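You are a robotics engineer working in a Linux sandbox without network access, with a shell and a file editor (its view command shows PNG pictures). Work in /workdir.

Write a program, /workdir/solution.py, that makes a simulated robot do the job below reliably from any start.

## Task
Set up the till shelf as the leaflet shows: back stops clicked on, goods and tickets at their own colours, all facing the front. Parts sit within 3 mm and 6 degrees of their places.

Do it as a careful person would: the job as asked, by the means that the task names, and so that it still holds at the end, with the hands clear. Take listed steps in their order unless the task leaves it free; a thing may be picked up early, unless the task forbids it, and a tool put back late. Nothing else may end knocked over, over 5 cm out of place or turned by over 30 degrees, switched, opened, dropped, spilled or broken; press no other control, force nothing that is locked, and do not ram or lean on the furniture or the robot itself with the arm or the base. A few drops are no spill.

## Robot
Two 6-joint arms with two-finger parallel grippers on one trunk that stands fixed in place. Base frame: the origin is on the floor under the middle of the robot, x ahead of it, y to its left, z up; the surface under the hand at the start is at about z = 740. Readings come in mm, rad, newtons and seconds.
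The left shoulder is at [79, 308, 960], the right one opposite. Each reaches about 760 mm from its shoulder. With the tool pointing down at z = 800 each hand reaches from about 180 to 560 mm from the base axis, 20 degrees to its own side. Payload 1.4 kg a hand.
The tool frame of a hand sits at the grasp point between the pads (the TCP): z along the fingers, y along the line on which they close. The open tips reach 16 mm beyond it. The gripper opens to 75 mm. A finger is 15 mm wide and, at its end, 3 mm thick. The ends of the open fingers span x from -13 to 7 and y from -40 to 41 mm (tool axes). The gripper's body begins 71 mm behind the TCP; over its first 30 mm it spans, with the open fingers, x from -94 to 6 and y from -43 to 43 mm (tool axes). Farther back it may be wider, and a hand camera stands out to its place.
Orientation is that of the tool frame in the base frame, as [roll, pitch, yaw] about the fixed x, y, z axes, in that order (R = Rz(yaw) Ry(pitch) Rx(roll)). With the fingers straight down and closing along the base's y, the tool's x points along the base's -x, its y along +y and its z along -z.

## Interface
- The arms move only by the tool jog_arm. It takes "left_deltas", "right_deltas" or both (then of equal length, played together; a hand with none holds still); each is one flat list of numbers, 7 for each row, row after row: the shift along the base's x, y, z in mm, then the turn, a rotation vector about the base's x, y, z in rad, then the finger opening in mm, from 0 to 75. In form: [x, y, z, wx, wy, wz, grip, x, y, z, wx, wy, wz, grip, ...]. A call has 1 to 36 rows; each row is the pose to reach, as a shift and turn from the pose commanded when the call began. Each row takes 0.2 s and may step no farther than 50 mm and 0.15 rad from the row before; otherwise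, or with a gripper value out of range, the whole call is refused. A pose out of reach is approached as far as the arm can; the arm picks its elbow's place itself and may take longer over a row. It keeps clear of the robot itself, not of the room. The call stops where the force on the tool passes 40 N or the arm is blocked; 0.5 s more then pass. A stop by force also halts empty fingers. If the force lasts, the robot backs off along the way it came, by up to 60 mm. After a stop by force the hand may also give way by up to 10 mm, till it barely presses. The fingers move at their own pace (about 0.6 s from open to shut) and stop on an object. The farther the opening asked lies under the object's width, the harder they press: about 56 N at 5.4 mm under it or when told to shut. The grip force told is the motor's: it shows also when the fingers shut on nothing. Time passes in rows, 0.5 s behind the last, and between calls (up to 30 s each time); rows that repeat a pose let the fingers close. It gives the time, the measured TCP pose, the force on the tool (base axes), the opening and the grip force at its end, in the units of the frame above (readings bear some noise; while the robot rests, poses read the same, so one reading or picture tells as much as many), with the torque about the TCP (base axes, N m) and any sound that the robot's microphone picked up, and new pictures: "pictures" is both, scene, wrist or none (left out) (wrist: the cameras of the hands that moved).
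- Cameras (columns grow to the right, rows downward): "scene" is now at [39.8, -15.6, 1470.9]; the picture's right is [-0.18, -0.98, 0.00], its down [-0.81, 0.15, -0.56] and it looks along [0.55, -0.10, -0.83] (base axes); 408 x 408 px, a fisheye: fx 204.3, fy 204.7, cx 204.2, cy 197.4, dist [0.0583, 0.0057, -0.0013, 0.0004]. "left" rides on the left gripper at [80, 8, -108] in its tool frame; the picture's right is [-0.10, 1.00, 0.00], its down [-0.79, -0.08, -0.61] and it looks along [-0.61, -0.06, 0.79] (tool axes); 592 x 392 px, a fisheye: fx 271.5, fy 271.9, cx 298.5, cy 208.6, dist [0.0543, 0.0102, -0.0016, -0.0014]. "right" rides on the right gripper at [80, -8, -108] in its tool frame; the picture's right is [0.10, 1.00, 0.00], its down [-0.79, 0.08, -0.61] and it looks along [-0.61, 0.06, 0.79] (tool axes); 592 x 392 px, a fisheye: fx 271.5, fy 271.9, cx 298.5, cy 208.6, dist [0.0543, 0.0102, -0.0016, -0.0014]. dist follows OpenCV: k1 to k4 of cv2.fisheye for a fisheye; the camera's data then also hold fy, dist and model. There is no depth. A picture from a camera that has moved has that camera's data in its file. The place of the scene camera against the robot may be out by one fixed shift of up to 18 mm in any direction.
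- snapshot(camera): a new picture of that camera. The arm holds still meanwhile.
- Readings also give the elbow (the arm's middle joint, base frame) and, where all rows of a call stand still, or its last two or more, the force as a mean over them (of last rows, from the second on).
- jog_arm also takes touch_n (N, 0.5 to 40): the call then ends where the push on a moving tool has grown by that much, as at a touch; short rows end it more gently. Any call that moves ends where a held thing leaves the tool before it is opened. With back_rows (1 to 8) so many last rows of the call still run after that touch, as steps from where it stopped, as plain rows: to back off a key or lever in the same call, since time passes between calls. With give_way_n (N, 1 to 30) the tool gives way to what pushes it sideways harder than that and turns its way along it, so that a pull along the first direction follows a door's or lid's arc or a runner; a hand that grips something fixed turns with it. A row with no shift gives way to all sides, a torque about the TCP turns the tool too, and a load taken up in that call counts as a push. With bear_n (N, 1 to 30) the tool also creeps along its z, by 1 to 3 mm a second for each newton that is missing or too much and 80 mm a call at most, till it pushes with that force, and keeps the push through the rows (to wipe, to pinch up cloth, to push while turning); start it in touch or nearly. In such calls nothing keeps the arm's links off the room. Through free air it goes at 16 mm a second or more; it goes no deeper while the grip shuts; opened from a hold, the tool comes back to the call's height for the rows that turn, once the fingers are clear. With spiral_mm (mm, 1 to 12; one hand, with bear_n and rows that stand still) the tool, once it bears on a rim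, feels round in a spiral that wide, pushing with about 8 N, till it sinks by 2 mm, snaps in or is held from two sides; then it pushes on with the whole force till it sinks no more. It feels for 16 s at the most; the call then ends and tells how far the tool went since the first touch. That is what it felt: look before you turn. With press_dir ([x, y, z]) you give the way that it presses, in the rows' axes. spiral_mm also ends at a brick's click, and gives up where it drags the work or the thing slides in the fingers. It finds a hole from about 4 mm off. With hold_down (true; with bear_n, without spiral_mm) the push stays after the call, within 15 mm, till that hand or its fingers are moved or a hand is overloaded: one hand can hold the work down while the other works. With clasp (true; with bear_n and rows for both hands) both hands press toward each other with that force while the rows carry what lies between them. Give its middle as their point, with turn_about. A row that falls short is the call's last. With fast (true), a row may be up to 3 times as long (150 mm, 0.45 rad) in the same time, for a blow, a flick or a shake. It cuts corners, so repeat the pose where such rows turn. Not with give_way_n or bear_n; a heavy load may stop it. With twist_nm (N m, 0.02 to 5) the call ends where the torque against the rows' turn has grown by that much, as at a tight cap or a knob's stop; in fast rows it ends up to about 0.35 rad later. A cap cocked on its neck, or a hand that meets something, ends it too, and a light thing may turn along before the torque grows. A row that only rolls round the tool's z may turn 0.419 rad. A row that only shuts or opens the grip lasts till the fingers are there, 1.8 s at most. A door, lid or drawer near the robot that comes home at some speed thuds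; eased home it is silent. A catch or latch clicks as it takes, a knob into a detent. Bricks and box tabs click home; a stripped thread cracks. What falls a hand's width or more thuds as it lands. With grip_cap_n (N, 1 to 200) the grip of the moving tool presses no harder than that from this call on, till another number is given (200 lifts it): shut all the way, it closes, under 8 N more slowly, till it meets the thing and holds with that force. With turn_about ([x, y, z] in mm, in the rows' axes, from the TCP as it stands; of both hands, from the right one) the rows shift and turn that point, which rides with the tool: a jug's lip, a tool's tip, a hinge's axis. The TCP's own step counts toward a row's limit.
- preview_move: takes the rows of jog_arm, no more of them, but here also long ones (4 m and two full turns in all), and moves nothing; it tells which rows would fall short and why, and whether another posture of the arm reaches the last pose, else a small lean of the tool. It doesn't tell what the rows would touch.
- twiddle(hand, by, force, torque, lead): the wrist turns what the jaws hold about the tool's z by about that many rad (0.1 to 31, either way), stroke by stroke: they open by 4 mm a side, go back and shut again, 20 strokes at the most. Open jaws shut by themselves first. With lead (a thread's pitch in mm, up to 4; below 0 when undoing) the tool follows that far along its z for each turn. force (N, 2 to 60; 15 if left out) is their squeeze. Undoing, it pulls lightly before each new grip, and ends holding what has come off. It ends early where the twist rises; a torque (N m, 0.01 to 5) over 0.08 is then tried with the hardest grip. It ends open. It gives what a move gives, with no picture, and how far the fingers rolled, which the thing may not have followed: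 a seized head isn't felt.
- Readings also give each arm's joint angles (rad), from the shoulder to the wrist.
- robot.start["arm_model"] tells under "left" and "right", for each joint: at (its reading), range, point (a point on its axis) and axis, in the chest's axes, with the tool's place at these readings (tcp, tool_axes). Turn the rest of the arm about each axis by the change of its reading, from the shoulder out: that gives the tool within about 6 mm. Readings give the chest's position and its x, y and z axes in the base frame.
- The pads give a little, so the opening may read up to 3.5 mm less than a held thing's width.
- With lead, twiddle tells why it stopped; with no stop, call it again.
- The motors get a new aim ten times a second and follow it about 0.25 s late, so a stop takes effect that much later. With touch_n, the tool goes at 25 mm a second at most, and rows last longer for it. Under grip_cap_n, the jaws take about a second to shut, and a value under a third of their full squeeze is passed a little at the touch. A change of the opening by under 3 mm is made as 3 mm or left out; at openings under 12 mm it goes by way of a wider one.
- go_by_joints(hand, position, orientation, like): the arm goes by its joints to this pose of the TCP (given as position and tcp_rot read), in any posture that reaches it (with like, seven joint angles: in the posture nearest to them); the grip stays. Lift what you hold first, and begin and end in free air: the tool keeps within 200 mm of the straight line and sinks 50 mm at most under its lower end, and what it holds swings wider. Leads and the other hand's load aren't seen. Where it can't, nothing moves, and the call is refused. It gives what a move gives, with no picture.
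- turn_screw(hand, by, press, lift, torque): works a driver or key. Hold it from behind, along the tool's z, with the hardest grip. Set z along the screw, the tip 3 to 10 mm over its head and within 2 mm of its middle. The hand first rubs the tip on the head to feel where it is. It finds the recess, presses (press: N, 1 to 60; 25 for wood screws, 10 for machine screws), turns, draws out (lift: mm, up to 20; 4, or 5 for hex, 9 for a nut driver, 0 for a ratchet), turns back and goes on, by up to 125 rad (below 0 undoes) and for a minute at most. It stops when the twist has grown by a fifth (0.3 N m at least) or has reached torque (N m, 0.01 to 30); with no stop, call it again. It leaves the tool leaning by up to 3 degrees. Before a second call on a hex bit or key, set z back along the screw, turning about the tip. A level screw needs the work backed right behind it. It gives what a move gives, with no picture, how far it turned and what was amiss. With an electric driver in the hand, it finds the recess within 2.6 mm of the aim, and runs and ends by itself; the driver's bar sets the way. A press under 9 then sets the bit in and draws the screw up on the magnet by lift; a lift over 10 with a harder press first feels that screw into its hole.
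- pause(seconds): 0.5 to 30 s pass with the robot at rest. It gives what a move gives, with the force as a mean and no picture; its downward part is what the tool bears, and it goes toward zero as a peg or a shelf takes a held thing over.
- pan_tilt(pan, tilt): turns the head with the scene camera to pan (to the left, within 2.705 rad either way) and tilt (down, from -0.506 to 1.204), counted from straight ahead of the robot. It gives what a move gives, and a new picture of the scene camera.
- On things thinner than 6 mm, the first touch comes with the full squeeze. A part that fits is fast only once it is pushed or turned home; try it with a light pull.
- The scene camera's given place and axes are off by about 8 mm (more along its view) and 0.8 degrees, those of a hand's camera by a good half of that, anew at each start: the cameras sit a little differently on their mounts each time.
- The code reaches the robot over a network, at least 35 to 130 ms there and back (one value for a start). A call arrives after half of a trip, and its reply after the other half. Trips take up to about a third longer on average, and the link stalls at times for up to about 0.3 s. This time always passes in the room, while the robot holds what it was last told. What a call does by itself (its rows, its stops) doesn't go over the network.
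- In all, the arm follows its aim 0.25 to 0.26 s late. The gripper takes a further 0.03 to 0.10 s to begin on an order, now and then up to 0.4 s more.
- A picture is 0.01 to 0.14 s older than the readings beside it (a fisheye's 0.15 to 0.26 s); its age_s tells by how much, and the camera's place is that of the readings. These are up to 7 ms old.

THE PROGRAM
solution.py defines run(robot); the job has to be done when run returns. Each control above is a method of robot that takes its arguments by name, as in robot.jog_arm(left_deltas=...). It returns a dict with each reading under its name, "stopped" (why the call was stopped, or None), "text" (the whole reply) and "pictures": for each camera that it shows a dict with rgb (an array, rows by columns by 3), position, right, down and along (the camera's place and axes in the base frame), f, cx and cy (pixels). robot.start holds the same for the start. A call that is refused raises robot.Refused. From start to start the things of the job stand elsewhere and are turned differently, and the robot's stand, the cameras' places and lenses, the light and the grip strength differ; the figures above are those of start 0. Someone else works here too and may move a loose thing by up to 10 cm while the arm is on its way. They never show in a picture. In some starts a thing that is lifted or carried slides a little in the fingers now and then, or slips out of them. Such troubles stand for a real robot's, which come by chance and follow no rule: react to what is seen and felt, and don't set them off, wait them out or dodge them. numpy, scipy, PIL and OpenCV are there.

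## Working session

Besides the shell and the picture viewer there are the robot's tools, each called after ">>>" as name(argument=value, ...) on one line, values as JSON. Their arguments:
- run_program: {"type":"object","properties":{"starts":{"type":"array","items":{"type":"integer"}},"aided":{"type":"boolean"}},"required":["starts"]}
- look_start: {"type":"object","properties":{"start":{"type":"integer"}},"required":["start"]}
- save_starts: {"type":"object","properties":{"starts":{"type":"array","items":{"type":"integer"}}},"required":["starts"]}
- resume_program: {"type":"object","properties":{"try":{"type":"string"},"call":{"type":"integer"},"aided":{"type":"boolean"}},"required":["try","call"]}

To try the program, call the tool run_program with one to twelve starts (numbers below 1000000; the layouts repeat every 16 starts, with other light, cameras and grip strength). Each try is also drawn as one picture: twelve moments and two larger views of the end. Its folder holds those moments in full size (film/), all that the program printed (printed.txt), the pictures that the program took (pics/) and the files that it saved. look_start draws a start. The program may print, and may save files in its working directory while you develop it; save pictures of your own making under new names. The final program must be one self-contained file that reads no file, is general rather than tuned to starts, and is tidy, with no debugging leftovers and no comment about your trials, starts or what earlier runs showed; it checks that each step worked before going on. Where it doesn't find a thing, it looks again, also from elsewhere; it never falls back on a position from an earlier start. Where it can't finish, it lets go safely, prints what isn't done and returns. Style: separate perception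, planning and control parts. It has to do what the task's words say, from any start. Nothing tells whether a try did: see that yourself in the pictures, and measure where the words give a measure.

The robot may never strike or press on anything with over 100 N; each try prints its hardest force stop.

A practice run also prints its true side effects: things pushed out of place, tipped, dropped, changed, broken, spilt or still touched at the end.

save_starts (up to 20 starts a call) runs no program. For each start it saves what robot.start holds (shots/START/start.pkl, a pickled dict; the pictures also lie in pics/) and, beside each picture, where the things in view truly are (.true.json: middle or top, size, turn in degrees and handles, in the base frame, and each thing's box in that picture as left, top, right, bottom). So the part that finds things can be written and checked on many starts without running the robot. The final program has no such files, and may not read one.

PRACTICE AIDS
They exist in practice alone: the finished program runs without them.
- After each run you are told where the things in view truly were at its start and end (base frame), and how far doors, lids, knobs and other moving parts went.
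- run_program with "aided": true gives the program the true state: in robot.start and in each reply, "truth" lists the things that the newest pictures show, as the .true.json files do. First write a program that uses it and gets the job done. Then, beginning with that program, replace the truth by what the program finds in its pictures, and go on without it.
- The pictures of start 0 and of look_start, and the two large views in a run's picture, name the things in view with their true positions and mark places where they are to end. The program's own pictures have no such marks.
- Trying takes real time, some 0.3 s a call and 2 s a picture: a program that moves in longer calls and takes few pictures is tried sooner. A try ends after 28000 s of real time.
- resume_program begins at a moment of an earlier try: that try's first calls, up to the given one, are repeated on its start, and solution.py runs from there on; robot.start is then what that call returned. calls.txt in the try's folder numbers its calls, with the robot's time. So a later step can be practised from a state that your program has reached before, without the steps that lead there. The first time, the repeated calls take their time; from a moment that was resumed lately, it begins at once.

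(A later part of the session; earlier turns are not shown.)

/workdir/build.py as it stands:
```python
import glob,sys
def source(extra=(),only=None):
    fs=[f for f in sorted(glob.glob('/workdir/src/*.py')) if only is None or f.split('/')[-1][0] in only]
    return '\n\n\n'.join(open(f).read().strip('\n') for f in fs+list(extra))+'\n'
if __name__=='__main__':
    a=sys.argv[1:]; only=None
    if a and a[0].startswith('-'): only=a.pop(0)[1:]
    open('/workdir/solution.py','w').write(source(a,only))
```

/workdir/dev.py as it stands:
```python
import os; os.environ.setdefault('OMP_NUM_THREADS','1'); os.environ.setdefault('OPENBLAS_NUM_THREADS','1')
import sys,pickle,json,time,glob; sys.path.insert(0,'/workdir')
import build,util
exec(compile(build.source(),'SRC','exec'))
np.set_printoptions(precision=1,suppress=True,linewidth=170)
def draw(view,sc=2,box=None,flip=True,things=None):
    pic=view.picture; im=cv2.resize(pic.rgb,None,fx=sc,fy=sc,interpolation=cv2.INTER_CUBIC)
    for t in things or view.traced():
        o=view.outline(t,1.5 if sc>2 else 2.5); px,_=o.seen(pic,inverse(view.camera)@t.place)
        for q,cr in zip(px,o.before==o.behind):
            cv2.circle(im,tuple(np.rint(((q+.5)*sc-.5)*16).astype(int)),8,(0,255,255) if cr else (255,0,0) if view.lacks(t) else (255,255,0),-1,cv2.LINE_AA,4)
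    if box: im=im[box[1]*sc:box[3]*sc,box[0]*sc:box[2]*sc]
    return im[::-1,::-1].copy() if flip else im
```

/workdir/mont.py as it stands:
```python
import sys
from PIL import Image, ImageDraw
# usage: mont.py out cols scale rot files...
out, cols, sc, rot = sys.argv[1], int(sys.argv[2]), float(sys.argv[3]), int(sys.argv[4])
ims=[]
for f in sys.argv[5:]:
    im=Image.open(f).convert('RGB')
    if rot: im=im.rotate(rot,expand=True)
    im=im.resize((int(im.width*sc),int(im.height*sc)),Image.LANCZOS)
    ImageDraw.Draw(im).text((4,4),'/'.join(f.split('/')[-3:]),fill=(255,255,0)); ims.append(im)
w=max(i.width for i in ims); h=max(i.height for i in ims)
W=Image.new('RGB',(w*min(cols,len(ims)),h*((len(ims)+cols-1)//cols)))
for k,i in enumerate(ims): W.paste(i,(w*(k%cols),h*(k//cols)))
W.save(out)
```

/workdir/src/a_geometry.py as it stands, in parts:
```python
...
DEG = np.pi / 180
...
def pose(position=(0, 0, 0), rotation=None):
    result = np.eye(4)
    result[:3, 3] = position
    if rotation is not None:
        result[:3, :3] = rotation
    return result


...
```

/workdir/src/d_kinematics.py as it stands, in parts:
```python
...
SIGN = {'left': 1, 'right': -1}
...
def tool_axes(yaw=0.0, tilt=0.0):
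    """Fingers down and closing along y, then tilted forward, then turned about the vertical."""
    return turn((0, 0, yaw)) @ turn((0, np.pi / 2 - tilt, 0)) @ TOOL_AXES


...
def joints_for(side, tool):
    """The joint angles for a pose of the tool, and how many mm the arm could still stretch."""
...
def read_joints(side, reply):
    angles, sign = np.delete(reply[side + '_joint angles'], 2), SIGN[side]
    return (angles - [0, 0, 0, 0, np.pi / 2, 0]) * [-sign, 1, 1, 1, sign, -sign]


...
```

```bash
cd /workdir && cat src/c_vision.py src/c_vision2.py
```

```text
# ======================================================================================
# Perception: pictures, outlines and pose fitting
# ======================================================================================

# Each colour is a line in the plane (log R/G, log B/G), from dull to rich, and a range of
# log brightness against the desk's.
HUES = {
    WHITE: ((-0.04, 0.0), (0.03, 0.02), (-0.45, 3.0)),
    DARK: ((-0.05, 0.06), (0.03, -0.02), (-4.0, -0.6)),
    PINK: ((0.33, 0.16), (0.85, 0.40), (-1.2, 3.0)),
    BLUE: ((-0.33, 0.27), (-1.10, 0.70), (-1.3, 3.0)),
    GREEN: ((-0.40, -0.27), (-0.95, -0.70), (-1.3, 3.0)),
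    ORANGE: ((0.50, -0.38), (1.15, -0.75), (-1.3, 3.0)),
    WOOD: ((0.17, -0.27), (0.29, -0.45), (-1.2, 3.0)),
}
DESK_HUE = np.array([0.21, -0.33])


class Picture:
    """A fisheye picture with, for each pixel, the chance that it shows each colour."""

    def __init__(self, data):
        self.rgb = np.asarray(data['rgb'], np.uint8)
        self.focal = np.array([data['f'], data.get('fy', data['f'])], float)
        self.centre = np.array([data['cx'], data['cy']], float)
        self.bend = np.asarray(data.get('dist', np.zeros(4)), float)
        u, _, v = np.linalg.svd(np.c_[data['right'], data['down'], data['along']])
        self.reported = pose(data['position'], u @ v)
        self.size = np.array(self.rgb.shape[1::-1])
        self.smooth = cv2.GaussianBlur(self.rgb.astype(np.float32), (0, 0), 0.7)
        self._classify()

    def _classify(self):
        logs = np.log(self.smooth + 6)
        light = logs.mean(2)
        hue = np.dstack([logs[..., 0] - logs[..., 1], logs[..., 2] - logs[..., 1]])
        desk = (np.abs(hue - DESK_HUE).max(2) < 0.13) & (light > 4.1)
        self.level = 4.8
        if desk.sum() > 1500:
            hue -= np.clip(0.7 * (np.median(hue[desk], 0) - DESK_HUE), -0.07, 0.07).astype(np.float32)
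            self.level = float(np.percentile(light[desk], 65))
        light -= self.level
        costs = []
        for colour in range(len(HUES)):
            dull, rich, (darkest, lightest) = (np.array(v, np.float32) for v in HUES[colour])
            line, red, blue = rich - dull, hue[..., 0] - dull[0], hue[..., 1] - dull[1]
            along = np.clip((red * line[0] + blue * line[1]) / (line @ line), 0, 1)
            costs.append(((red - along * line[0]) ** 2 + (blue - along * line[1]) ** 2) / 0.09 ** 2
                         + (np.maximum(darkest - light, 0) + np.maximum(light - lightest, 0)) ** 2 / 0.12 ** 2)
        costs = np.array(costs)
        weights = np.exp(-0.5 * np.minimum(costs - costs.min(0), 40))
        self.chance = weights / weights.sum(0)
        self.label = costs.argmin(0)

    def _spread(self, angle):
        square = angle * angle
        return 1 + square * (self.bend[0] + square * (self.bend[1] + square * (self.bend[2] + square * self.bend[3])))

    def project(self, points):
        """Pixels of points that are given in the camera's frame."""
        side = np.hypot(points[..., 0], points[..., 1]) + 1e-9
        angle = np.minimum(np.arctan2(side, points[..., 2]), 1.7)
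        return points[..., :2] * (angle * self._spread(angle) / side)[..., None] * self.focal + self.centre

    def rays(self, pixels):
        flat = (np.asarray(pixels, float) - self.centre) / self.focal
        side = np.linalg.norm(flat, axis=-1) + 1e-12
        angle = side
        for _ in range(7):
            angle = side / self._spread(angle)
        return np.concatenate([flat * (np.sin(angle) / side)[..., None], np.cos(angle)[..., None]], -1)

    def shows(self, pixels, margin=3):
        return (np.all((pixels > margin) & (pixels < self.size - 1 - margin), -1)
                & (np.linalg.norm((pixels - self.centre) / self.focal, axis=-1) < 1.10))

    def chance_at(self, pixels, colours):
        columns, rows = np.moveaxis(np.clip(np.rint(pixels).astype(int), 0, self.size - 1), -1, 0)
        return self.chance[colours, rows, columns]


def cast(things, camera, rays):
    """For rays in the camera's frame: the depth, and the thing, solid and colour that each meets."""
    depth, colour = np.full(len(rays), np.inf), np.full(len(rays), UNKNOWN)
    owner, solid = np.full(len(rays), -1), np.full(len(rays), -1)
    for i, (model, place) in enumerate(things):
        view = inverse(place) @ camera
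        new_depth, new_solid = model.cast(view[:3, 3], rays @ view[:3, :3].T)
        nearer = new_depth < depth
        depth[nearer], owner[nearer], solid[nearer] = new_depth[nearer], i, new_solid[nearer]
        colour[nearer] = model.colours[new_solid[nearer]]
    return depth, owner, solid, colour


class Outline:
    """Points on the visible edges of one of the things, with the colours to both their sides."""

    def __init__(self, picture, camera, things, index, spacing=3.5):
        model, place = things[index]
        view = inverse(camera) @ place
        facing = (model.normals @ inverse(view)[:3, 3] + model.offsets > 0)[model.edges[:, 2:4]]
        edges = model.edges[(facing.sum(1) == 1) | (facing.all(1) & model.sharp)]
        ends = model.points[edges[:, :2]]
        ends_seen = picture.project(apply(view, ends))
        lengths = np.minimum(np.linalg.norm(ends_seen[:, 0] - ends_seen[:, 1], axis=1), 400)
        counts = np.where(lengths > 1.5, np.maximum(lengths / spacing, 1), 0).astype(int)
        which = np.repeat(np.arange(len(edges)), counts)
        share = (np.arange(len(which)) - np.repeat(np.cumsum(counts) - counts, counts) + 0.5) / counts[which]
        self.edge, self.share, self.crowd = edges[which], share, counts[which]
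        self.tangent = unit(ends[which, 1] - ends[which, 0])
        self.points = ends[which, 0] + share[:, None] * (ends[which, 1] - ends[which, 0])
        self.keep(picture.shows(picture.project(apply(view, self.points)), 4))

        pixels, normals = self.seen(picture, view)
        probes = pixels + normals * np.array([-1.8, -0.4, 0.4, 1.8])[:, None, None]
        depth, owner, solid, colour = (v.reshape(4, -1) for v in
                                       cast(things, camera, picture.rays(probes.reshape(-1, 2))))
        own = (owner[1:3] == index) & (solid[1:3] == self.edge[:, 4])
        unhidden = depth[1:3].min(0) > np.linalg.norm(apply(view, self.points), axis=1) - 4
        self.before, self.behind = colour[1], colour[2]
        flush = (self.before == self.behind) & ~own.all(0)
        self.clean = (colour[0] == colour[1]) & (colour[2] == colour[3])
        self.keep(own.any(0) & unhidden & ~flush & (colour != MASKED).all(0))

    def keep(self, chosen):
        for name, values in vars(self).items():
            setattr(self, name, values[chosen])

    def seen(self, picture, view):
        pixels = picture.project(apply(view, self.points))
        along = unit(picture.project(apply(view, self.points + 0.3 * self.tangent)) - pixels)
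        return pixels, along[:, ::-1] * [1, -1]

    def agreement(self, picture, pixels, normals, gap=2.0):
        """How well the colours to both sides of the pixels fit, from -1 to 1."""
        score = 0
        for mine, other, side in ((self.before, self.behind, -1), (self.behind, self.before, 1)):
            colours = np.maximum(mine, 0)
            contrast = (picture.chance_at(pixels + side * gap * normals, colours)
                        - picture.chance_at(pixels - side * gap * normals, colours))
            score = score + contrast * np.where(mine < 0, 0, np.where(other < 0, 1, 0.5))
        return score

    def match(self, picture, view, reach):
        """The normals, the pixels where the picture has these edges, and the trust in each."""
        pixels, normals = self.seen(picture, view)
        steps = np.arange(-reach - 1.5, reach + 1.51, 0.5)
        line = pixels + steps[:, None, None] * normals
        along = normals[:, ::-1] * [1, -1]
        tones = sum(cv2.remap(picture.smooth, (line + side * along).astype(np.float32), None, cv2.INTER_LINEAR,
                              borderMode=cv2.BORDER_REPLICATE) for side in (-1, 0, 1)) / 3
        slope = np.linalg.norm(tones[4:] - tones[:-4], axis=2) / np.exp(picture.level)
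        steps, line = steps[3:-3], line[3:-3]
        lower, middle, upper = slope[:-2], slope[1:-1], slope[2:]
        crease = self.before == self.behind
        fitting = np.where(crease, 0.3 * (reach <= 2.5), np.maximum(self.agreement(picture, line, normals), 0))
        trust = fitting * np.clip((middle - 0.04) / 0.12, 0, 1) * ((middle >= lower) & (middle > upper))
        best = np.argmax(trust * np.exp(-0.5 * (steps[:, None] / reach) ** 2) * (0.5 + np.minimum(middle, 0.5)), 0)
        at = (best, np.arange(len(best)))
        fine = 0.25 * (upper[at] - lower[at]) / np.maximum(2 * middle[at] - upper[at] - lower[at], 1e-6)
        found = pixels + (steps[best] + np.clip(fine, -0.25, 0.25))[:, None] * normals
        return normals, found, trust[at] * np.where(self.clean, 1, 0.5)


def pixel_rates(picture, points, normals):
    """How far a pixel moves along its normal for each mm that its point moves, in camera axes."""
    pixels = picture.project(points)
    return pixels, np.stack([np.sum((picture.project(points + 0.05 * axis) - pixels) * normals, 1) / 0.05
                             for axis in np.eye(3)], 1)
# How far the place of a thing may be off: x, y, z, roll, pitch, yaw.
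SPREAD_GUESSED = np.array([8, 8, 0.05, 0.01 * DEG, 0.01 * DEG, 20 * DEG])
SPREAD_STANDING = np.array([2.5, 2.5, 0.05, 0.01 * DEG, 0.01 * DEG, 4 * DEG])
SPREAD_SLOTTED = np.array([0.5, 0.5, 0.2, 0.6 * DEG, 0.3 * DEG, 0.4 * DEG])
SPREAD_FRESH = np.array([1.5, 1.5, 1.5, 2 * DEG, 2 * DEG, 2.5 * DEG])
DESK_AREA = np.array([[240.0, -620.0], [800.0, 800.0]])
SUPPORT_NEEDED, POINTS_NEEDED = 0.4, 22


class Thing:
    """A model at a place. A thing that is fixed has no spread."""

    def __init__(self, name, model, place, spread=None):
        self.name, self.model, self.place, self.spread = name, model, place, spread


def grid(*axes):
    return np.stack(np.meshgrid(*axes, indexing='ij'), -1).reshape(-1, len(axes))


class View:
    """Fits a camera and things to one picture. Riders are things that move with the camera."""

    def __init__(self, picture, camera, doubt, things, riders=()):
        self.picture, self.camera, self.riders = picture, camera, list(riders)
        self.things = list(things) + self.riders
        self.expected, self.doubt, self.doubt_left = camera, doubt, doubt
        self.support, self.count = {}, {}

    def outline(self, thing, spacing=3.5):
        scene = [(other.model, other.place) for other in self.things]
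        return Outline(self.picture, self.camera, scene, self.things.index(thing), spacing)

    def coloured_outline(self, thing, spacing):
        outline = self.outline(thing, spacing)
        outline.keep(outline.before != outline.behind)
        return outline

    def traced(self):
        return [thing for thing in self.things if len(thing.model.edges)]

    def shows(self, thing):
        return self.count.get(thing, 0) >= POINTS_NEEDED and self.support[thing] >= SUPPORT_NEEDED

    def lacks(self, thing):
        return self.count.get(thing, 0) >= POINTS_NEEDED and self.support[thing] < SUPPORT_NEEDED

    def move_camera(self, camera):
        for rider in self.riders:
            rider.place = camera @ inverse(self.camera) @ rider.place
        self.camera = camera

    def steer(self, reach):
        """Turns the camera by the shift of the picture, up to reach pixels, that fits best."""
        steps = np.arange(-reach, reach + 1, 3.0)
        shifts, scores, seen = grid(steps, steps), 0, [np.empty((0, 2))]
        for thing in self.traced():
            if thing not in self.riders:
                outline = self.coloured_outline(thing, 7)
                pixels, normals = outline.seen(self.picture, inverse(self.camera) @ thing.place)
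                scores = scores + outline.agreement(self.picture, pixels + shifts[:, None], normals, 3.5).sum(1)
                seen.append(pixels)
        pixels = np.vstack(seen)
        if len(pixels) > 10:
            shift = shifts[np.argmax(scores * (1 - 0.15 * np.sum(shifts ** 2, 1) / reach ** 2))]
            correction = Rotation.align_vectors(self.picture.rays(pixels), self.picture.rays(pixels + shift))[0]
            self.move_camera(self.camera @ pose(rotation=correction.as_matrix()))

    def try_places(self, thing, places, shifts):
        """Puts the thing at the best of these places, each with each shift, and gives the score."""
        best, best_place = -np.inf, thing.place
        to_camera = inverse(self.camera)
        pixel = norm(apply(places[0], thing.model.centre) - self.camera[:3, 3]) / self.picture.focal[0]
        for thing.place in places:
            outline = self.coloured_outline(thing, 2 if pixel > 2 else 4)
            _, normals = outline.seen(self.picture, to_camera @ thing.place)
            pixels = self.picture.project(apply(to_camera, apply(thing.place, outline.points) + shifts[:, None]))
            scores = outline.agreement(self.picture, pixels, normals, 1.5 if pixel > 2 else 2.5).sum(1)
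            scores = scores / (len(normals) + 12)
            if scores.max() > best:
                best, best_place = scores.max(), shifted(thing.place, shifts[scores.argmax()])
        thing.place = best_place
        return best

    def try_standing(self, thing, spot, radius, yaws):
        steps = np.linspace(-radius, radius, 11)
        return self.try_places(thing, [upright(*spot, DESK_Z, yaw) for yaw in yaws], grid(steps, steps, [0]))

    def likely_spots(self, thing, count=4):
        """Free spots on the desk where the picture has the thing's colour."""
        spots = grid(*(np.arange(low, high, 8.0) for low, high in DESK_AREA.T))
        for other in self.things:
            if other is not thing and other not in self.riders:
                inside = apply(inverse(other.place), np.c_[spots, np.full(len(spots), DESK_Z + 10)])
                near = np.flatnonzero(np.linalg.norm(inside - other.model.centre, axis=1) < other.model.radius + 20)
                spots = np.delete(spots, near[other.model.distance(inside[near]) < 14], 0)
        half = thing.model.high[0] - thing.model.low[0]
        core = grid([-0.2 * half[0], 0.2 * half[0]], [-0.22 * half[1], 0.22 * half[1]],
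                    np.linspace(0.1, 0.92, 5) * half[2])
        pixels = self.picture.project(apply(inverse(self.camera), np.c_[spots, np.full(len(spots), DESK_Z)][:, None]
                                            + core))
        inside = self.picture.shows(pixels, 0)
        own, white = ((self.picture.chance_at(pixels, colour) * inside).mean(1)
                      for colour in (thing.model.colours[0], WHITE))
        scores = own + 0.7 * np.minimum(white, own) * (WHITE in thing.model.colours)
        found = []
        while len(found) < count and scores.max() > 0.25:
            found.append(spots[scores.argmax()])
            scores[np.linalg.norm(spots - found[-1], axis=1) < 35] = 0
        return found

    def find_standing(self, thing, yaws, near=None):
        """Searches the desk, or its part near a point, for a thing, and gives the score."""
        best, best_place = 0.0, thing.place
        for spot in self.likely_spots(thing):
            if near is None or norm(spot - near[:2]) < 160:
                score = self.try_standing(thing, spot, 20, yaws)
                if score > best:
                    best, best_place = score, thing.place
        thing.place = best_place
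        return best

    def refine(self, reaches):
        """Fits the camera and all places at once. What the picture does not bear out stays where it was."""
        frame = lambda thing: self.camera if thing in self.riders else np.eye(4)
        before = {thing: inverse(frame(thing)) @ thing.place for thing in self.traced()}
        for index, reach in enumerate(reaches):
            if index in (0, len(reaches) // 2):
                outlines = {thing: self.outline(thing) for thing in before}
                outlines = {thing: outline for thing, outline in outlines.items() if len(outline.points) > 3}
            matches = {thing: outline.match(self.picture, inverse(self.camera) @ thing.place, reach)
                       for thing, outline in outlines.items()}
            for _ in range(2):
                misses = self._step(outlines, matches, {thing: frame(thing) @ before[thing] for thing in before},
                                    max(0.5, reach / 3))
        self.support, self.count = {}, {}
        for thing, outline in outlines.items():
            coloured = (outline.before != outline.behind) & outline.clean
            self.count[thing] = int(coloured.sum())
            self.support[thing] = float(np.sum((np.abs(misses[thing]) < 1) * np.minimum(2 * matches[thing][2], 1)
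                                               * coloured) / max(coloured.sum(), 1))
            if not self.shows(thing):
                thing.place = frame(thing) @ before[thing]

    def _step(self, outlines, matches, priors, softness):
        free = [thing for thing in outlines if thing.spread is not None]
        columns = {thing: np.arange(6) + 6 * (i + 1) for i, thing in enumerate(free)}
        normal, pull, misses = np.zeros((6 * len(free) + 6,) * 2), np.zeros(6 * len(free) + 6), {}
        normal[:6, :6] = np.linalg.inv(self.doubt)
        pull[:6] = normal[:6, :6] @ difference(self.expected, self.camera)
        for thing in free:
            normal[columns[thing], columns[thing]] = thing.spread ** -2
            pull[columns[thing]] = difference(priors[thing], thing.place) / thing.spread ** 2
        for thing, outline in outlines.items():
            normals, found, trust = matches[thing]
            points = apply(thing.place, outline.points)
            pixels, rates = pixel_rates(self.picture, apply(inverse(self.camera), points), normals)
            rates = rates @ self.camera[:3, :3].T
            misses[thing] = np.sum((found - pixels) * normals, 1)
            weights = trust / (1 + (misses[thing] / softness) ** 2) / (1 + outline.crowd / 15) / softness
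            slopes = -np.c_[rates, np.cross(points - self.camera[:3, 3], rates)] * (thing not in self.riders)
            used = np.arange(6)
            if thing in columns:
                slopes = np.c_[slopes, rates, np.cross(points - thing.place[:3, 3], rates)]
                used = np.r_[used, columns[thing]]
            normal[np.ix_(used, used)] += slopes.T @ (slopes * weights[:, None])
            pull[used] += slopes.T @ (weights * misses[thing])
        covariance = np.linalg.inv(normal)
        change = covariance @ pull
        for thing in free:
            thing.place = nudged(thing.place, change[columns[thing]])
        self.move_camera(nudged(self.camera, change[:6]))
        self.doubt_left = covariance[:6, :6]
        return misses


def find_shelf(picture):
    """The rough place of the shelf, by its three stripes, and how well they fit."""
    points = np.vstack([grid(np.linspace(-62, 62, 5), [y - 16, y + 16], [FLOOR_Z]) for y in LANE_Y.values()])
    colours = np.repeat(list(LANE_Y), 10)
    spots = grid(*(np.arange(low, high, 8.0) for low, high in DESK_AREA.T), [DESK_Z])
    best, best_place = 0.0, None
    for yaw in np.arange(-40, 41, 10) * DEG:
        seen = apply(inverse(picture.reported), spots[:, None] + points @ turn((0, 0, yaw)).T)
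        scores = picture.chance_at(picture.project(seen), colours).mean(1)
        if scores.max() > best:
            best, best_place = scores.max(), upright(*spots[scores > scores.max() - 0.04].mean(0), yaw)
    return best_place, best


def nominal_mount(side):
    """The hand camera's pose in the tool's frame, and its doubt."""
    sign = 1 if side == 'left' else -1
    u, _, v = np.linalg.svd(np.c_[[-0.10 * sign, 1, 0], [-0.79, -0.08 * sign, -0.61], [-0.61, -0.06 * sign, 0.79]])
    doubt = np.eye(6) * (0.45 * DEG) ** 2
    doubt[:3, :3] = u @ v @ np.diag([3.0, 3.0, 7.0]) ** 2 @ (u @ v).T
    return pose((80, 8 * sign, -108), u @ v), doubt


def measure_mount(picture, side, opening):
    """The hand camera's true pose in the tool's frame, from the outlines of the fingers."""
    fingers = Thing('fingers', Model([Solid(shape, DARK) for shape in finger_shapes(opening)]), pose())
    body = Thing('hand', Model([Solid(block((-94, 12), (-75, 75), (-110, -50)), MASKED, traced=False)]), pose())
    view = View(picture, *nominal_mount(side), [fingers, body])
    view.refine((22, 16, 12, 8))
    view.refine((6, 4, 3, 2, 1.5, 1.5))
    return view.camera, view.shows(fingers)
```

```bash
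cd /workdir && cat src/d_kinematics.py; cat exp2.py; cat tmp/t12.py
```

```text
# ======================================================================================
# Planning: the arms' kinematics
# ======================================================================================

SIGN = {'left': 1, 'right': -1}
UPPER_ARM, FOREARM, FOREARM_RISE, WRIST_LINK = 264.0, 245.0, 60.0, 74.0
TOOL_ON_WRIST = np.array([44.0, 0.0, 166.3])
TOOL_AXES = np.array([[0.0, 0.0, 1.0], [0.0, 1.0, 0.0], [-1.0, 0.0, 0.0]])
JOINT_RANGE = np.array([[-2.5, 2.5], [-1.536, 2.059], [0.035, 3.054], [-1.536, 1.536], [-1.536, 1.536],
                        [-2.059, 2.059]])


def tool_axes(yaw=0.0, tilt=0.0):
    """Fingers down and closing along y, then tilted forward, then turned about the vertical."""
    return turn((0, 0, yaw)) @ turn((0, np.pi / 2 - tilt, 0)) @ TOOL_AXES


def shoulder(side):
    return np.array([60.0, 300.0 * SIGN[side], 960.0])


def linkage(side, joints):
    """The tool's pose, and a point and the axis of each joint."""
    base = turn((0, 0, joints[0]))
    upper, fore, link = (base @ turn((0, angle - np.pi / 2, 0)) for angle in np.cumsum(joints[1:4]))
    hand = link @ turn((0, 0, joints[4])) @ turn((joints[5], 0, 0)) @ TOOL_AXES
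    points = np.cumsum([shoulder(side), 20 * base[:, 0], UPPER_ARM * upper[:, 0],
                        fore @ (FOREARM, 0, FOREARM_RISE), WRIST_LINK * link[:, 0], np.zeros(3)], 0)
    axes = np.array([base[:, 2], base[:, 1], base[:, 1], base[:, 1], link[:, 2], hand[:, 2]])
    return pose(points[5] + hand @ TOOL_ON_WRIST, hand), points, axes


def tool_at(side, joints):
    return linkage(side, joints)[0]


def jacobian(side, joints, point=None):
    """The twist at a point (the tool's if none) for each rad of each joint."""
    tool, points, axes = linkage(side, joints)
    return np.c_[np.cross(axes, (tool[:3, 3] if point is None else point) - points), axes].T


def joints_for(side, tool):
    """The joint angles for a pose of the tool, and how many mm the arm could still stretch."""
    wrist = tool[:3, 3] - tool[:3, :3] @ TOOL_ON_WRIST - shoulder(side)
    yaw = np.arctan2(wrist[1], wrist[0])
    x_axis, _, z_axis = tool[:3, :3].T @ turn((0, 0, yaw))
    pitch = np.arctan2(-z_axis[2], z_axis[0])
    out = np.hypot(wrist[0], wrist[1]) - 20 - WRIST_LINK * np.cos(pitch)
    up = wrist[2] + WRIST_LINK * np.sin(pitch)
    forearm, span = np.hypot(FOREARM, FOREARM_RISE), max(np.hypot(out, up), 1.0)
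    at_elbow, at_shoulder = np.arccos(np.clip(
        [(UPPER_ARM ** 2 + forearm ** 2 - span ** 2) / (2 * UPPER_ARM * forearm),
         (UPPER_ARM ** 2 + span ** 2 - forearm ** 2) / (2 * UPPER_ARM * span)], -1, 1))
    lift = np.pi / 2 - np.arctan2(up, out) - at_shoulder
    elbow = np.pi - at_elbow + np.arctan2(FOREARM_RISE, FOREARM)
    under = -np.array([np.sin(pitch), 0, np.cos(pitch)])
    roll = np.arctan2(np.cross(under, x_axis) @ z_axis, under @ x_axis)
    joints = [yaw, lift, elbow, pitch - lift - elbow + np.pi / 2, np.arcsin(np.clip(z_axis[1], -1, 1)), roll]
    return np.array(joints), UPPER_ARM + forearm - span


def read_joints(side, reply):
    angles, sign = np.delete(reply[side + '_joint angles'], 2), SIGN[side]
    return (angles - [0, 0, 0, 0, np.pi / 2, 0]) * [-sign, 1, 1, 1, sign, -sign]


def read_tool(side, reply):
    return pose(reply[side + '_position'], Rotation.from_euler('xyz', reply[side + '_tcp_rot']).as_matrix())
import pickle
def run(robot):
    LOG=[]; rng=np.random.default_rng(0); cur={}; m={}
    def call(seq,tag,**kw):
        a={}
        for s in seq:
            a[s+'_deltas']=[float(x) for q in seq[s] for x in list(difference(tool_at(s,q),cur[s]))+[kw.get('g',75)]]
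        kw.pop('g',None)
        r=robot.jog_arm(**a,**kw)
        for s in seq:
            cur[s]=tool_at(s,seq[s][-1]); new=(read_joints(s,r)+joints_for(s,read_tool(s,r))[0])/2
            LOG.append(dict(tag=tag,side=s,seq=np.array(seq[s]),m0=m.get(s),m=new,F=r[s+'_contact_force'],T=r[s+'_wrist_torque'],stop=r['stopped'])); m[s]=new
        if r['stopped']: print('stop',r['stopped'])
    home={'right':pose((470,-60,930),tool_axes(10*DEG,28*DEG)),'left':pose((430,330,900),tool_axes(0,5*DEG))}
    for s,T in home.items():
        r=robot.go_by_joints(hand=s,position=list(T[:3,3]),orientation=list(Rotation.from_matrix(T[:3,:3]).as_euler('xyz'))); cur[s]=T; m[s]=read_joints(s,r)
    q0={s:joints_for(s,T)[0] for s,T in home.items()}
    W=np.array([8,33,21,23,17,21])/1000; B=np.array([0,0,-9,0,0,0])/1000
    call({s:[m[s]+B]*2 for s in home},'centre')
    for width in (1,2):
        for k in range(110):
            seq={}
            for s in home:
                sg=np.where(rng.random(6)<.5+(q0[s]-m[s])/.08,1,-1)
                A=sg*W*rng.uniform(.8,2.4 if width==1 else 1.8,6)*(rng.random(6)<.6)
                seq[s]=[m[s]+B+A]*width+[m[s]+B]*2
            call(seq,('pulse',width),fast=True)
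    s='left'
    for tilt in (5,40):
        T=pose((330+(tilt>10)*90,430,800),tool_axes(20*DEG,tilt*DEG))
        r=robot.go_by_joints(hand=s,position=list(T[:3,3]),orientation=list(Rotation.from_matrix(T[:3,:3]).as_euler('xyz'))); cur[s]=T
        for z in (790,780,770,760,750,740,730,720,710,700,720,740,760,790,830):
            call({s:[joints_for(s,shifted(T,(0,0,z-800)))[0]]*3},('press',tilt,z),g=0)
    pickle.dump(LOG,open('log.pkl','wb'))
import sys; sys.path.insert(0,'/workdir')
from dev import *
_,FC=pickle.load(open('tmp/fing.pkl','rb'))
for s in range(1,16):
    for side in SIGN:
        t=time.time(); pic=Picture(util.load(f'shots/{s}/pics/000_{side}')); m,ok=measure_mount(pic,side,75); d=difference(m,FC[(s,side)])
        print(s,side[0],ok,'%.1f %.2f'%(norm(d[:3]),norm(d[3:])/DEG),end=' | ')
print('\n',time.time()-t)
NM={'back stop':BACK_STOP,'bubble mix bottle':GOODS[PINK],'hand gel bottle':GOODS[GREEN],'cotton bud box':GOODS[BLUE]}
ims=[]
for s in range(16):
    t=time.time(); pic=Picture(util.load(f'shots/{s}/pics/000_scene')); T=json.load(open(f'shots/{s}/pics/000_scene.true.json'))['things']
    pl,sc=find_shelf(pic); tr=[x for x in T if x['name']=='till shelf'][0]['centre']
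    sh=Thing('shelf',SHELF,pl,np.array([30,30,.05,1e-4,1e-4,.2])); v=View(pic,pic.reported,np.diag([1,1,12,.6*DEG,.6*DEG,.3*DEG])**2,[sh]); v.refine((4,3,2,2,1.5,1.5))
    off=sh.place[:2,3]-[tr[0]+6,tr[1]]; print(s,'shelf %.2f'%sc,off,'%.1f'%(yaw_of(sh.place)/DEG),'sup %.2f %d'%(v.support[sh],v.count[sh]),'dz %.1f'%(v.camera[2,3]-pic.reported[2,3]),end=' ')
    sh.spread=None; v.things.append(Thing('racks',RACKS,sh.place)); L=[]
    for n,m in NM.items():
        for k in range(3 if n=='back stop' else 2):
            th=Thing(n,m,upright(0,0,0),SPREAD_GUESSED); v.things.append(th); th.sc=v.find_standing(th,np.array([-30,0,30])*DEG)
            if th.sc<.15: v.things.remove(th)
            else: L.append(th)
    for th in L: th.sc=v.try_standing(th,th.place[:2,3],8,np.arange(-45,46,15)*DEG)
    v.refine((2.5,2,1.5,1.5)); print('%.1fs'%(time.time()-t))
    for th in L:
        c=min([x for x in T if x['name']==th.name],key=lambda x:norm(x['centre'][:2]+off-th.place[:2,3]),default=None)
        if c: print('   %s %.2f/%.2f/%d'%(th.name[:3],th.sc,v.support.get(th,0),v.count.get(th,0)),np.rint(np.r_[th.place[:2,3]-off-c['centre'][:2],yaw_of(th.place)/DEG-90-c['yaw']]).astype(int),end='')
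    print(); ims.append(draw(v,3,(50,90,350,290),False))
util.save([ims[i] for i in (0,3,5,9)],'tmp/a.png',2)
```

View /workdir/start0/pics/000_scene.png

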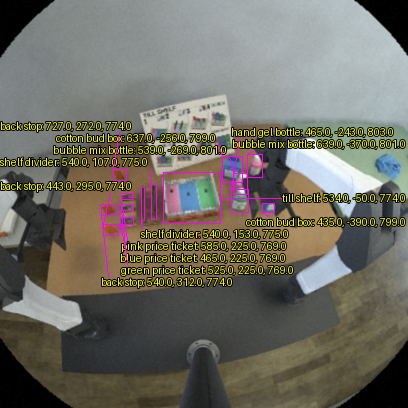

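```bash
cd /workdir && ls runs/004_start0 runs/004_start0/pics | head -120; cat shots/0/pics/000_scene.true.json | head -c 5000; cat show_truth.py
```

```text
runs/004_start0:
calls.txt
film
film.png
log.pkl
pics
printed.txt
solution.py

runs/004_start0/pics:
000_left.json
000_left.png
000_right.json
000_right.png
000_scene.json
000_scene.png
003_right.json
003_right.png
005_right.json
005_right.png
007_right.json
007_right.png
009_right.json
009_right.png
010_right.json
010_right.png
011_right.json
011_right.png
012_right.json
012_right.png
014_right.json
014_right.png
015_right.json
015_right.png
016_right.json
016_right.png
017_right.json
017_right.png
019_right.json
019_right.png
020_right.json
020_right.png
021_right.json
021_right.png
023_right.json
023_right.png
024_right.json
024_right.png
025_right.json
025_right.png
027_right.json
027_right.png
028_right.json
028_right.png
029_right.json
029_right.png
031_right.json
031_right.png
032_right.json
032_right.png
034_right.json
034_right.png
035_right.json
035_right.png
037_right.json
037_right.png
038_right.json
038_right.png
039_left.json
039_left.png
041_left.json
041_left.png
042_left.json
042_left.png
044_left.json
044_left.png
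045_left.json
045_left.png
046_left.json
046_left.png
048_left.json
048_left.png
049_left.json
049_left.png
050_left.json
050_left.png
052_left.json
052_left.png
053_left.json
053_left.png
054_left.json
054_left.png
056_left.json
056_left.png
057_left.json
057_left.png
058_left.json
058_left.png
{"time_s": 0.0, "things": [{"name": "shelf divider", "centre": [540.0, 153.0, 775.0], "size": [3.0, 166.0, 55.0], "yaw": -90.0, "tilt": 0, "foot_top_z": [748.0, 803.0], "box": [141, 187, 144, 220]}, {"name": "shelf divider", "centre": [540.0, 107.0, 775.0], "size": [3.0, 166.0, 55.0], "yaw": -90.0, "tilt": 0, "foot_top_z": [748.0, 803.0], "box": [151, 184, 156, 219]}, {"name": "bubble mix bottle", "centre": [539.0, -269.0, 801.0], "size": [50.0, 50.0, 122.0], "yaw": -85.0, "tilt": 0, "foot_top_z": [740.0, 862.0], "box": [233, 173, 247, 194]}, {"name": "bubble mix bottle", "centre": [639.0, -370.0, 801.0], "size": [50.0, 50.0, 122.0], "yaw": -102.0, "tilt": 0, "foot_top_z": [740.0, 862.0], "box": [247, 154, 262, 177]}, {"name": "pink price ticket", "centre": [585.0, 225.0, 769.0], "size": [48.0, 3.0, 42.0], "yaw": -90.0, "tilt": 0, "foot_top_z": [748.0, 790.0], "box": [121, 193, 133, 199]}, {"name": "cotton bud box", "centre": [637.0, -256.0, 799.0], "size": [77.0, 36.0, 118.0], "yaw": -115.0, "tilt": 0, "foot_top_z": [740.0, 858.0], "box": [222, 156, 242, 182]}, {"name": "cotton bud box", "centre": [435.0, -390.0, 799.0], "size": [77.0, 36.0, 118.0], "yaw": -98.0, "tilt": 0, "foot_top_z": [740.0, 858.0], "box": [262, 203, 274, 212]}, {"name": "blue price ticket", "centre": [465.0, 225.0, 769.0], "size": [48.0, 3.0, 42.0], "yaw": -90.0, "tilt": 0, "foot_top_z": [748.0, 790.0], "box": [120, 217, 133, 224]}, {"name": "hand gel bottle", "centre": [465.0, -243.0, 803.0], "size": [63.0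, 38.0, 126.0], "yaw": -109.0, "tilt": 0, "foot_top_z": [740.0, 866.0], "box": [231, 189, 248, 212]}, {"name": "hand gel bottle", "centre": [540.0, -378.0, 803.0], "size": [63.0, 38.0, 126.0], "yaw": -106.0, "tilt": 0, "foot_top_z": [740.0, 866.0]}, {"name": "green price ticket", "centre": [525.0, 225.0, 769.0], "size": [48.0, 3.0, 42.0], "yaw": -90.0, "tilt": 0, "foot_top_z": [748.0, 790.0], "box": [121, 204, 133, 210]}, {"name": "back stop", "centre": [443.0, 295.0, 774.0], "size": [40.0, 23.0, 68.0], "yaw": -82.0, "tilt": 0, "foot_top_z": [740.0, 808.0], "box": [103, 224, 118, 235]}, {"name": "back stop", "centre": [540.0, 312.0, 774.0], "size": [40.0, 23.0, 68.0], "yaw": -81.0, "tilt": 0, "foot_top_z": [740.0, 808.0], "box": [101, 204, 116, 215]}, {"name": "back stop", "centre": [727.0, 272.0, 774.0], "size": [40.0, 23.0, 68.0], "yaw": -95.0, "tilt": 0, "foot_top_z": [740.0, 808.0], "box": [113, 169, 126, 180]}, {"name": "till shelf", "centre": [534.0, -50.0, 774.0], "size": [214.0, 185.0, 69.0], "yaw": -90.0, "tilt": 0, "foot_top_z": [740.0, 809.0], "box": [163, 172, 220, 223]}]}import json,sys,glob
for s in range(16):
    T={}
    for c in ['scene','left','right']:
        for t in json.load(open(f'shots/{s}/pics/000_{c}.true.json'))['things']:
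            T[(t['name'],tuple(t['centre']))]=t
    print('---',s)
    for k in sorted(T):
        t=T[k]; print('  ',t['name'],t['centre'],t['size'],t['yaw'],t['tilt'],t['foot_top_z'],{a:b for a,b in t.items() if a not in ('name','centre','size','yaw','tilt','foot_top_z','box')})
```

```bash
cd /workdir && python mont.py tmp/a.png 3 1 180 runs/004_start0/pics/{003_right,010_right,015_right,021_right,028_right,035_right,041_left,046_left,053_left}.png; cat runs/004_start0/calls.txt | head -70 | cut -c1-200
```

```text
1 2.2 s jog_arm
2 4.6 s jog_arm
3 6.4 s jog_arm
4 8.1 s jog_arm
5 10.1 s jog_arm
6 11.6 s jog_arm
7 13.0 s jog_arm
8 14.5 s jog_arm
9 16.4 s jog_arm
10 17.8 s jog_arm
11 19.2 s jog_arm
12 20.9 s jog_arm
13 22.3 s jog_arm
14 24.5 s jog_arm
15 26.0 s jog_arm
16 28.2 s jog_arm
17 30.4 s jog_arm
18 32.3 s jog_arm
19 34.0 s jog_arm
20 37.3 s jog_arm
21 39.3 s jog_arm
22 41.0 s jog_arm
23 42.6 s jog_arm
24 45.0 s jog_arm
25 47.9 s jog_arm
26 49.9 s jog_arm
27 53.5 s jog_arm
28 55.5 s jog_arm
29 58.2 s jog_arm
30 60.4 s jog_arm
31 61.9 s jog_arm
32 65.7 s jog_arm
33 67.1 s jog_arm
34 68.9 s jog_arm
35 71.2 s jog_arm
36 72.8 s jog_arm
37 74.4 s jog_arm
38 76.5 s jog_arm
39 78.2 s jog_arm
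40 80.0 s jog_arm
41 81.7 s jog_arm
42 85.0 s jog_arm
43 86.6 s jog_arm
44 88.3 s jog_arm
```

View /workdir/tmp/a.png

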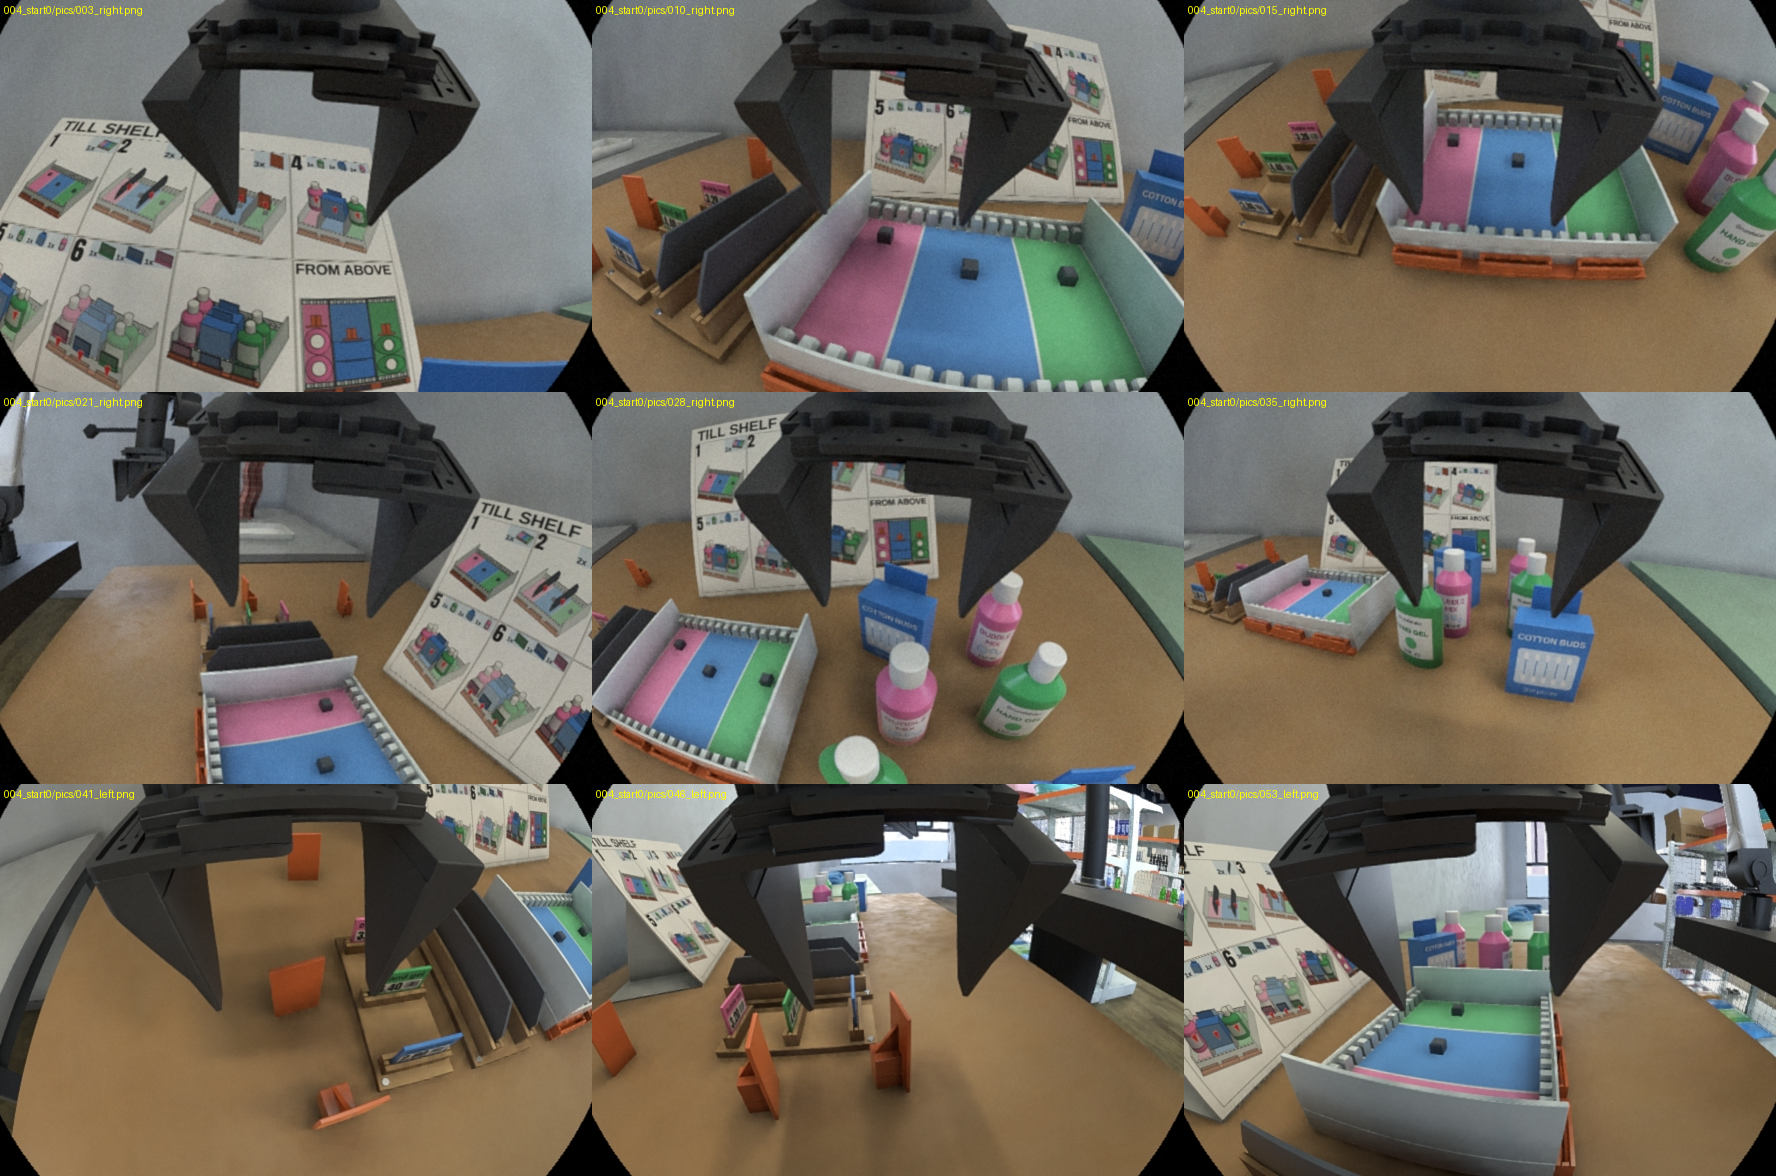

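```bash
cd /workdir && cat > exp3.py <<'EOF'
import time
def run(robot):
    t=time.time()
    for s in SIGN:
        T=pose((175,500*SIGN[s],1000),tool_axes(60*DEG*SIGN[s],0))
        q=joints_for(s,T)[0]; sg=SIGN[s]
        like=np.insert(q*[-sg,1,1,1,sg,-sg]+[0,0,0,0,np.pi/2,0],2,0)
        r=robot.go_by_joints(hand=s,position=list(T[:3,3]),orientation=list(Rotation.from_matrix(T[:3,:3]).as_euler('xyz')),like=list(like))
        print(s,np.round((read_joints(s,r)-q)*1000),r['stopped'],r['time_s'])
    r=robot.pan_tilt(pan=0.2,tilt=0.95)
    robot.pause(seconds=0.5)
    r=robot.snapshot(camera='scene')
    print('wall',round(t%10000),round(time.time()%10000),r['time_s'],list(r.keys()) if t%7<1 else '')
EOF
python build.py -abcd exp3.py
```

```text
(no output)
```

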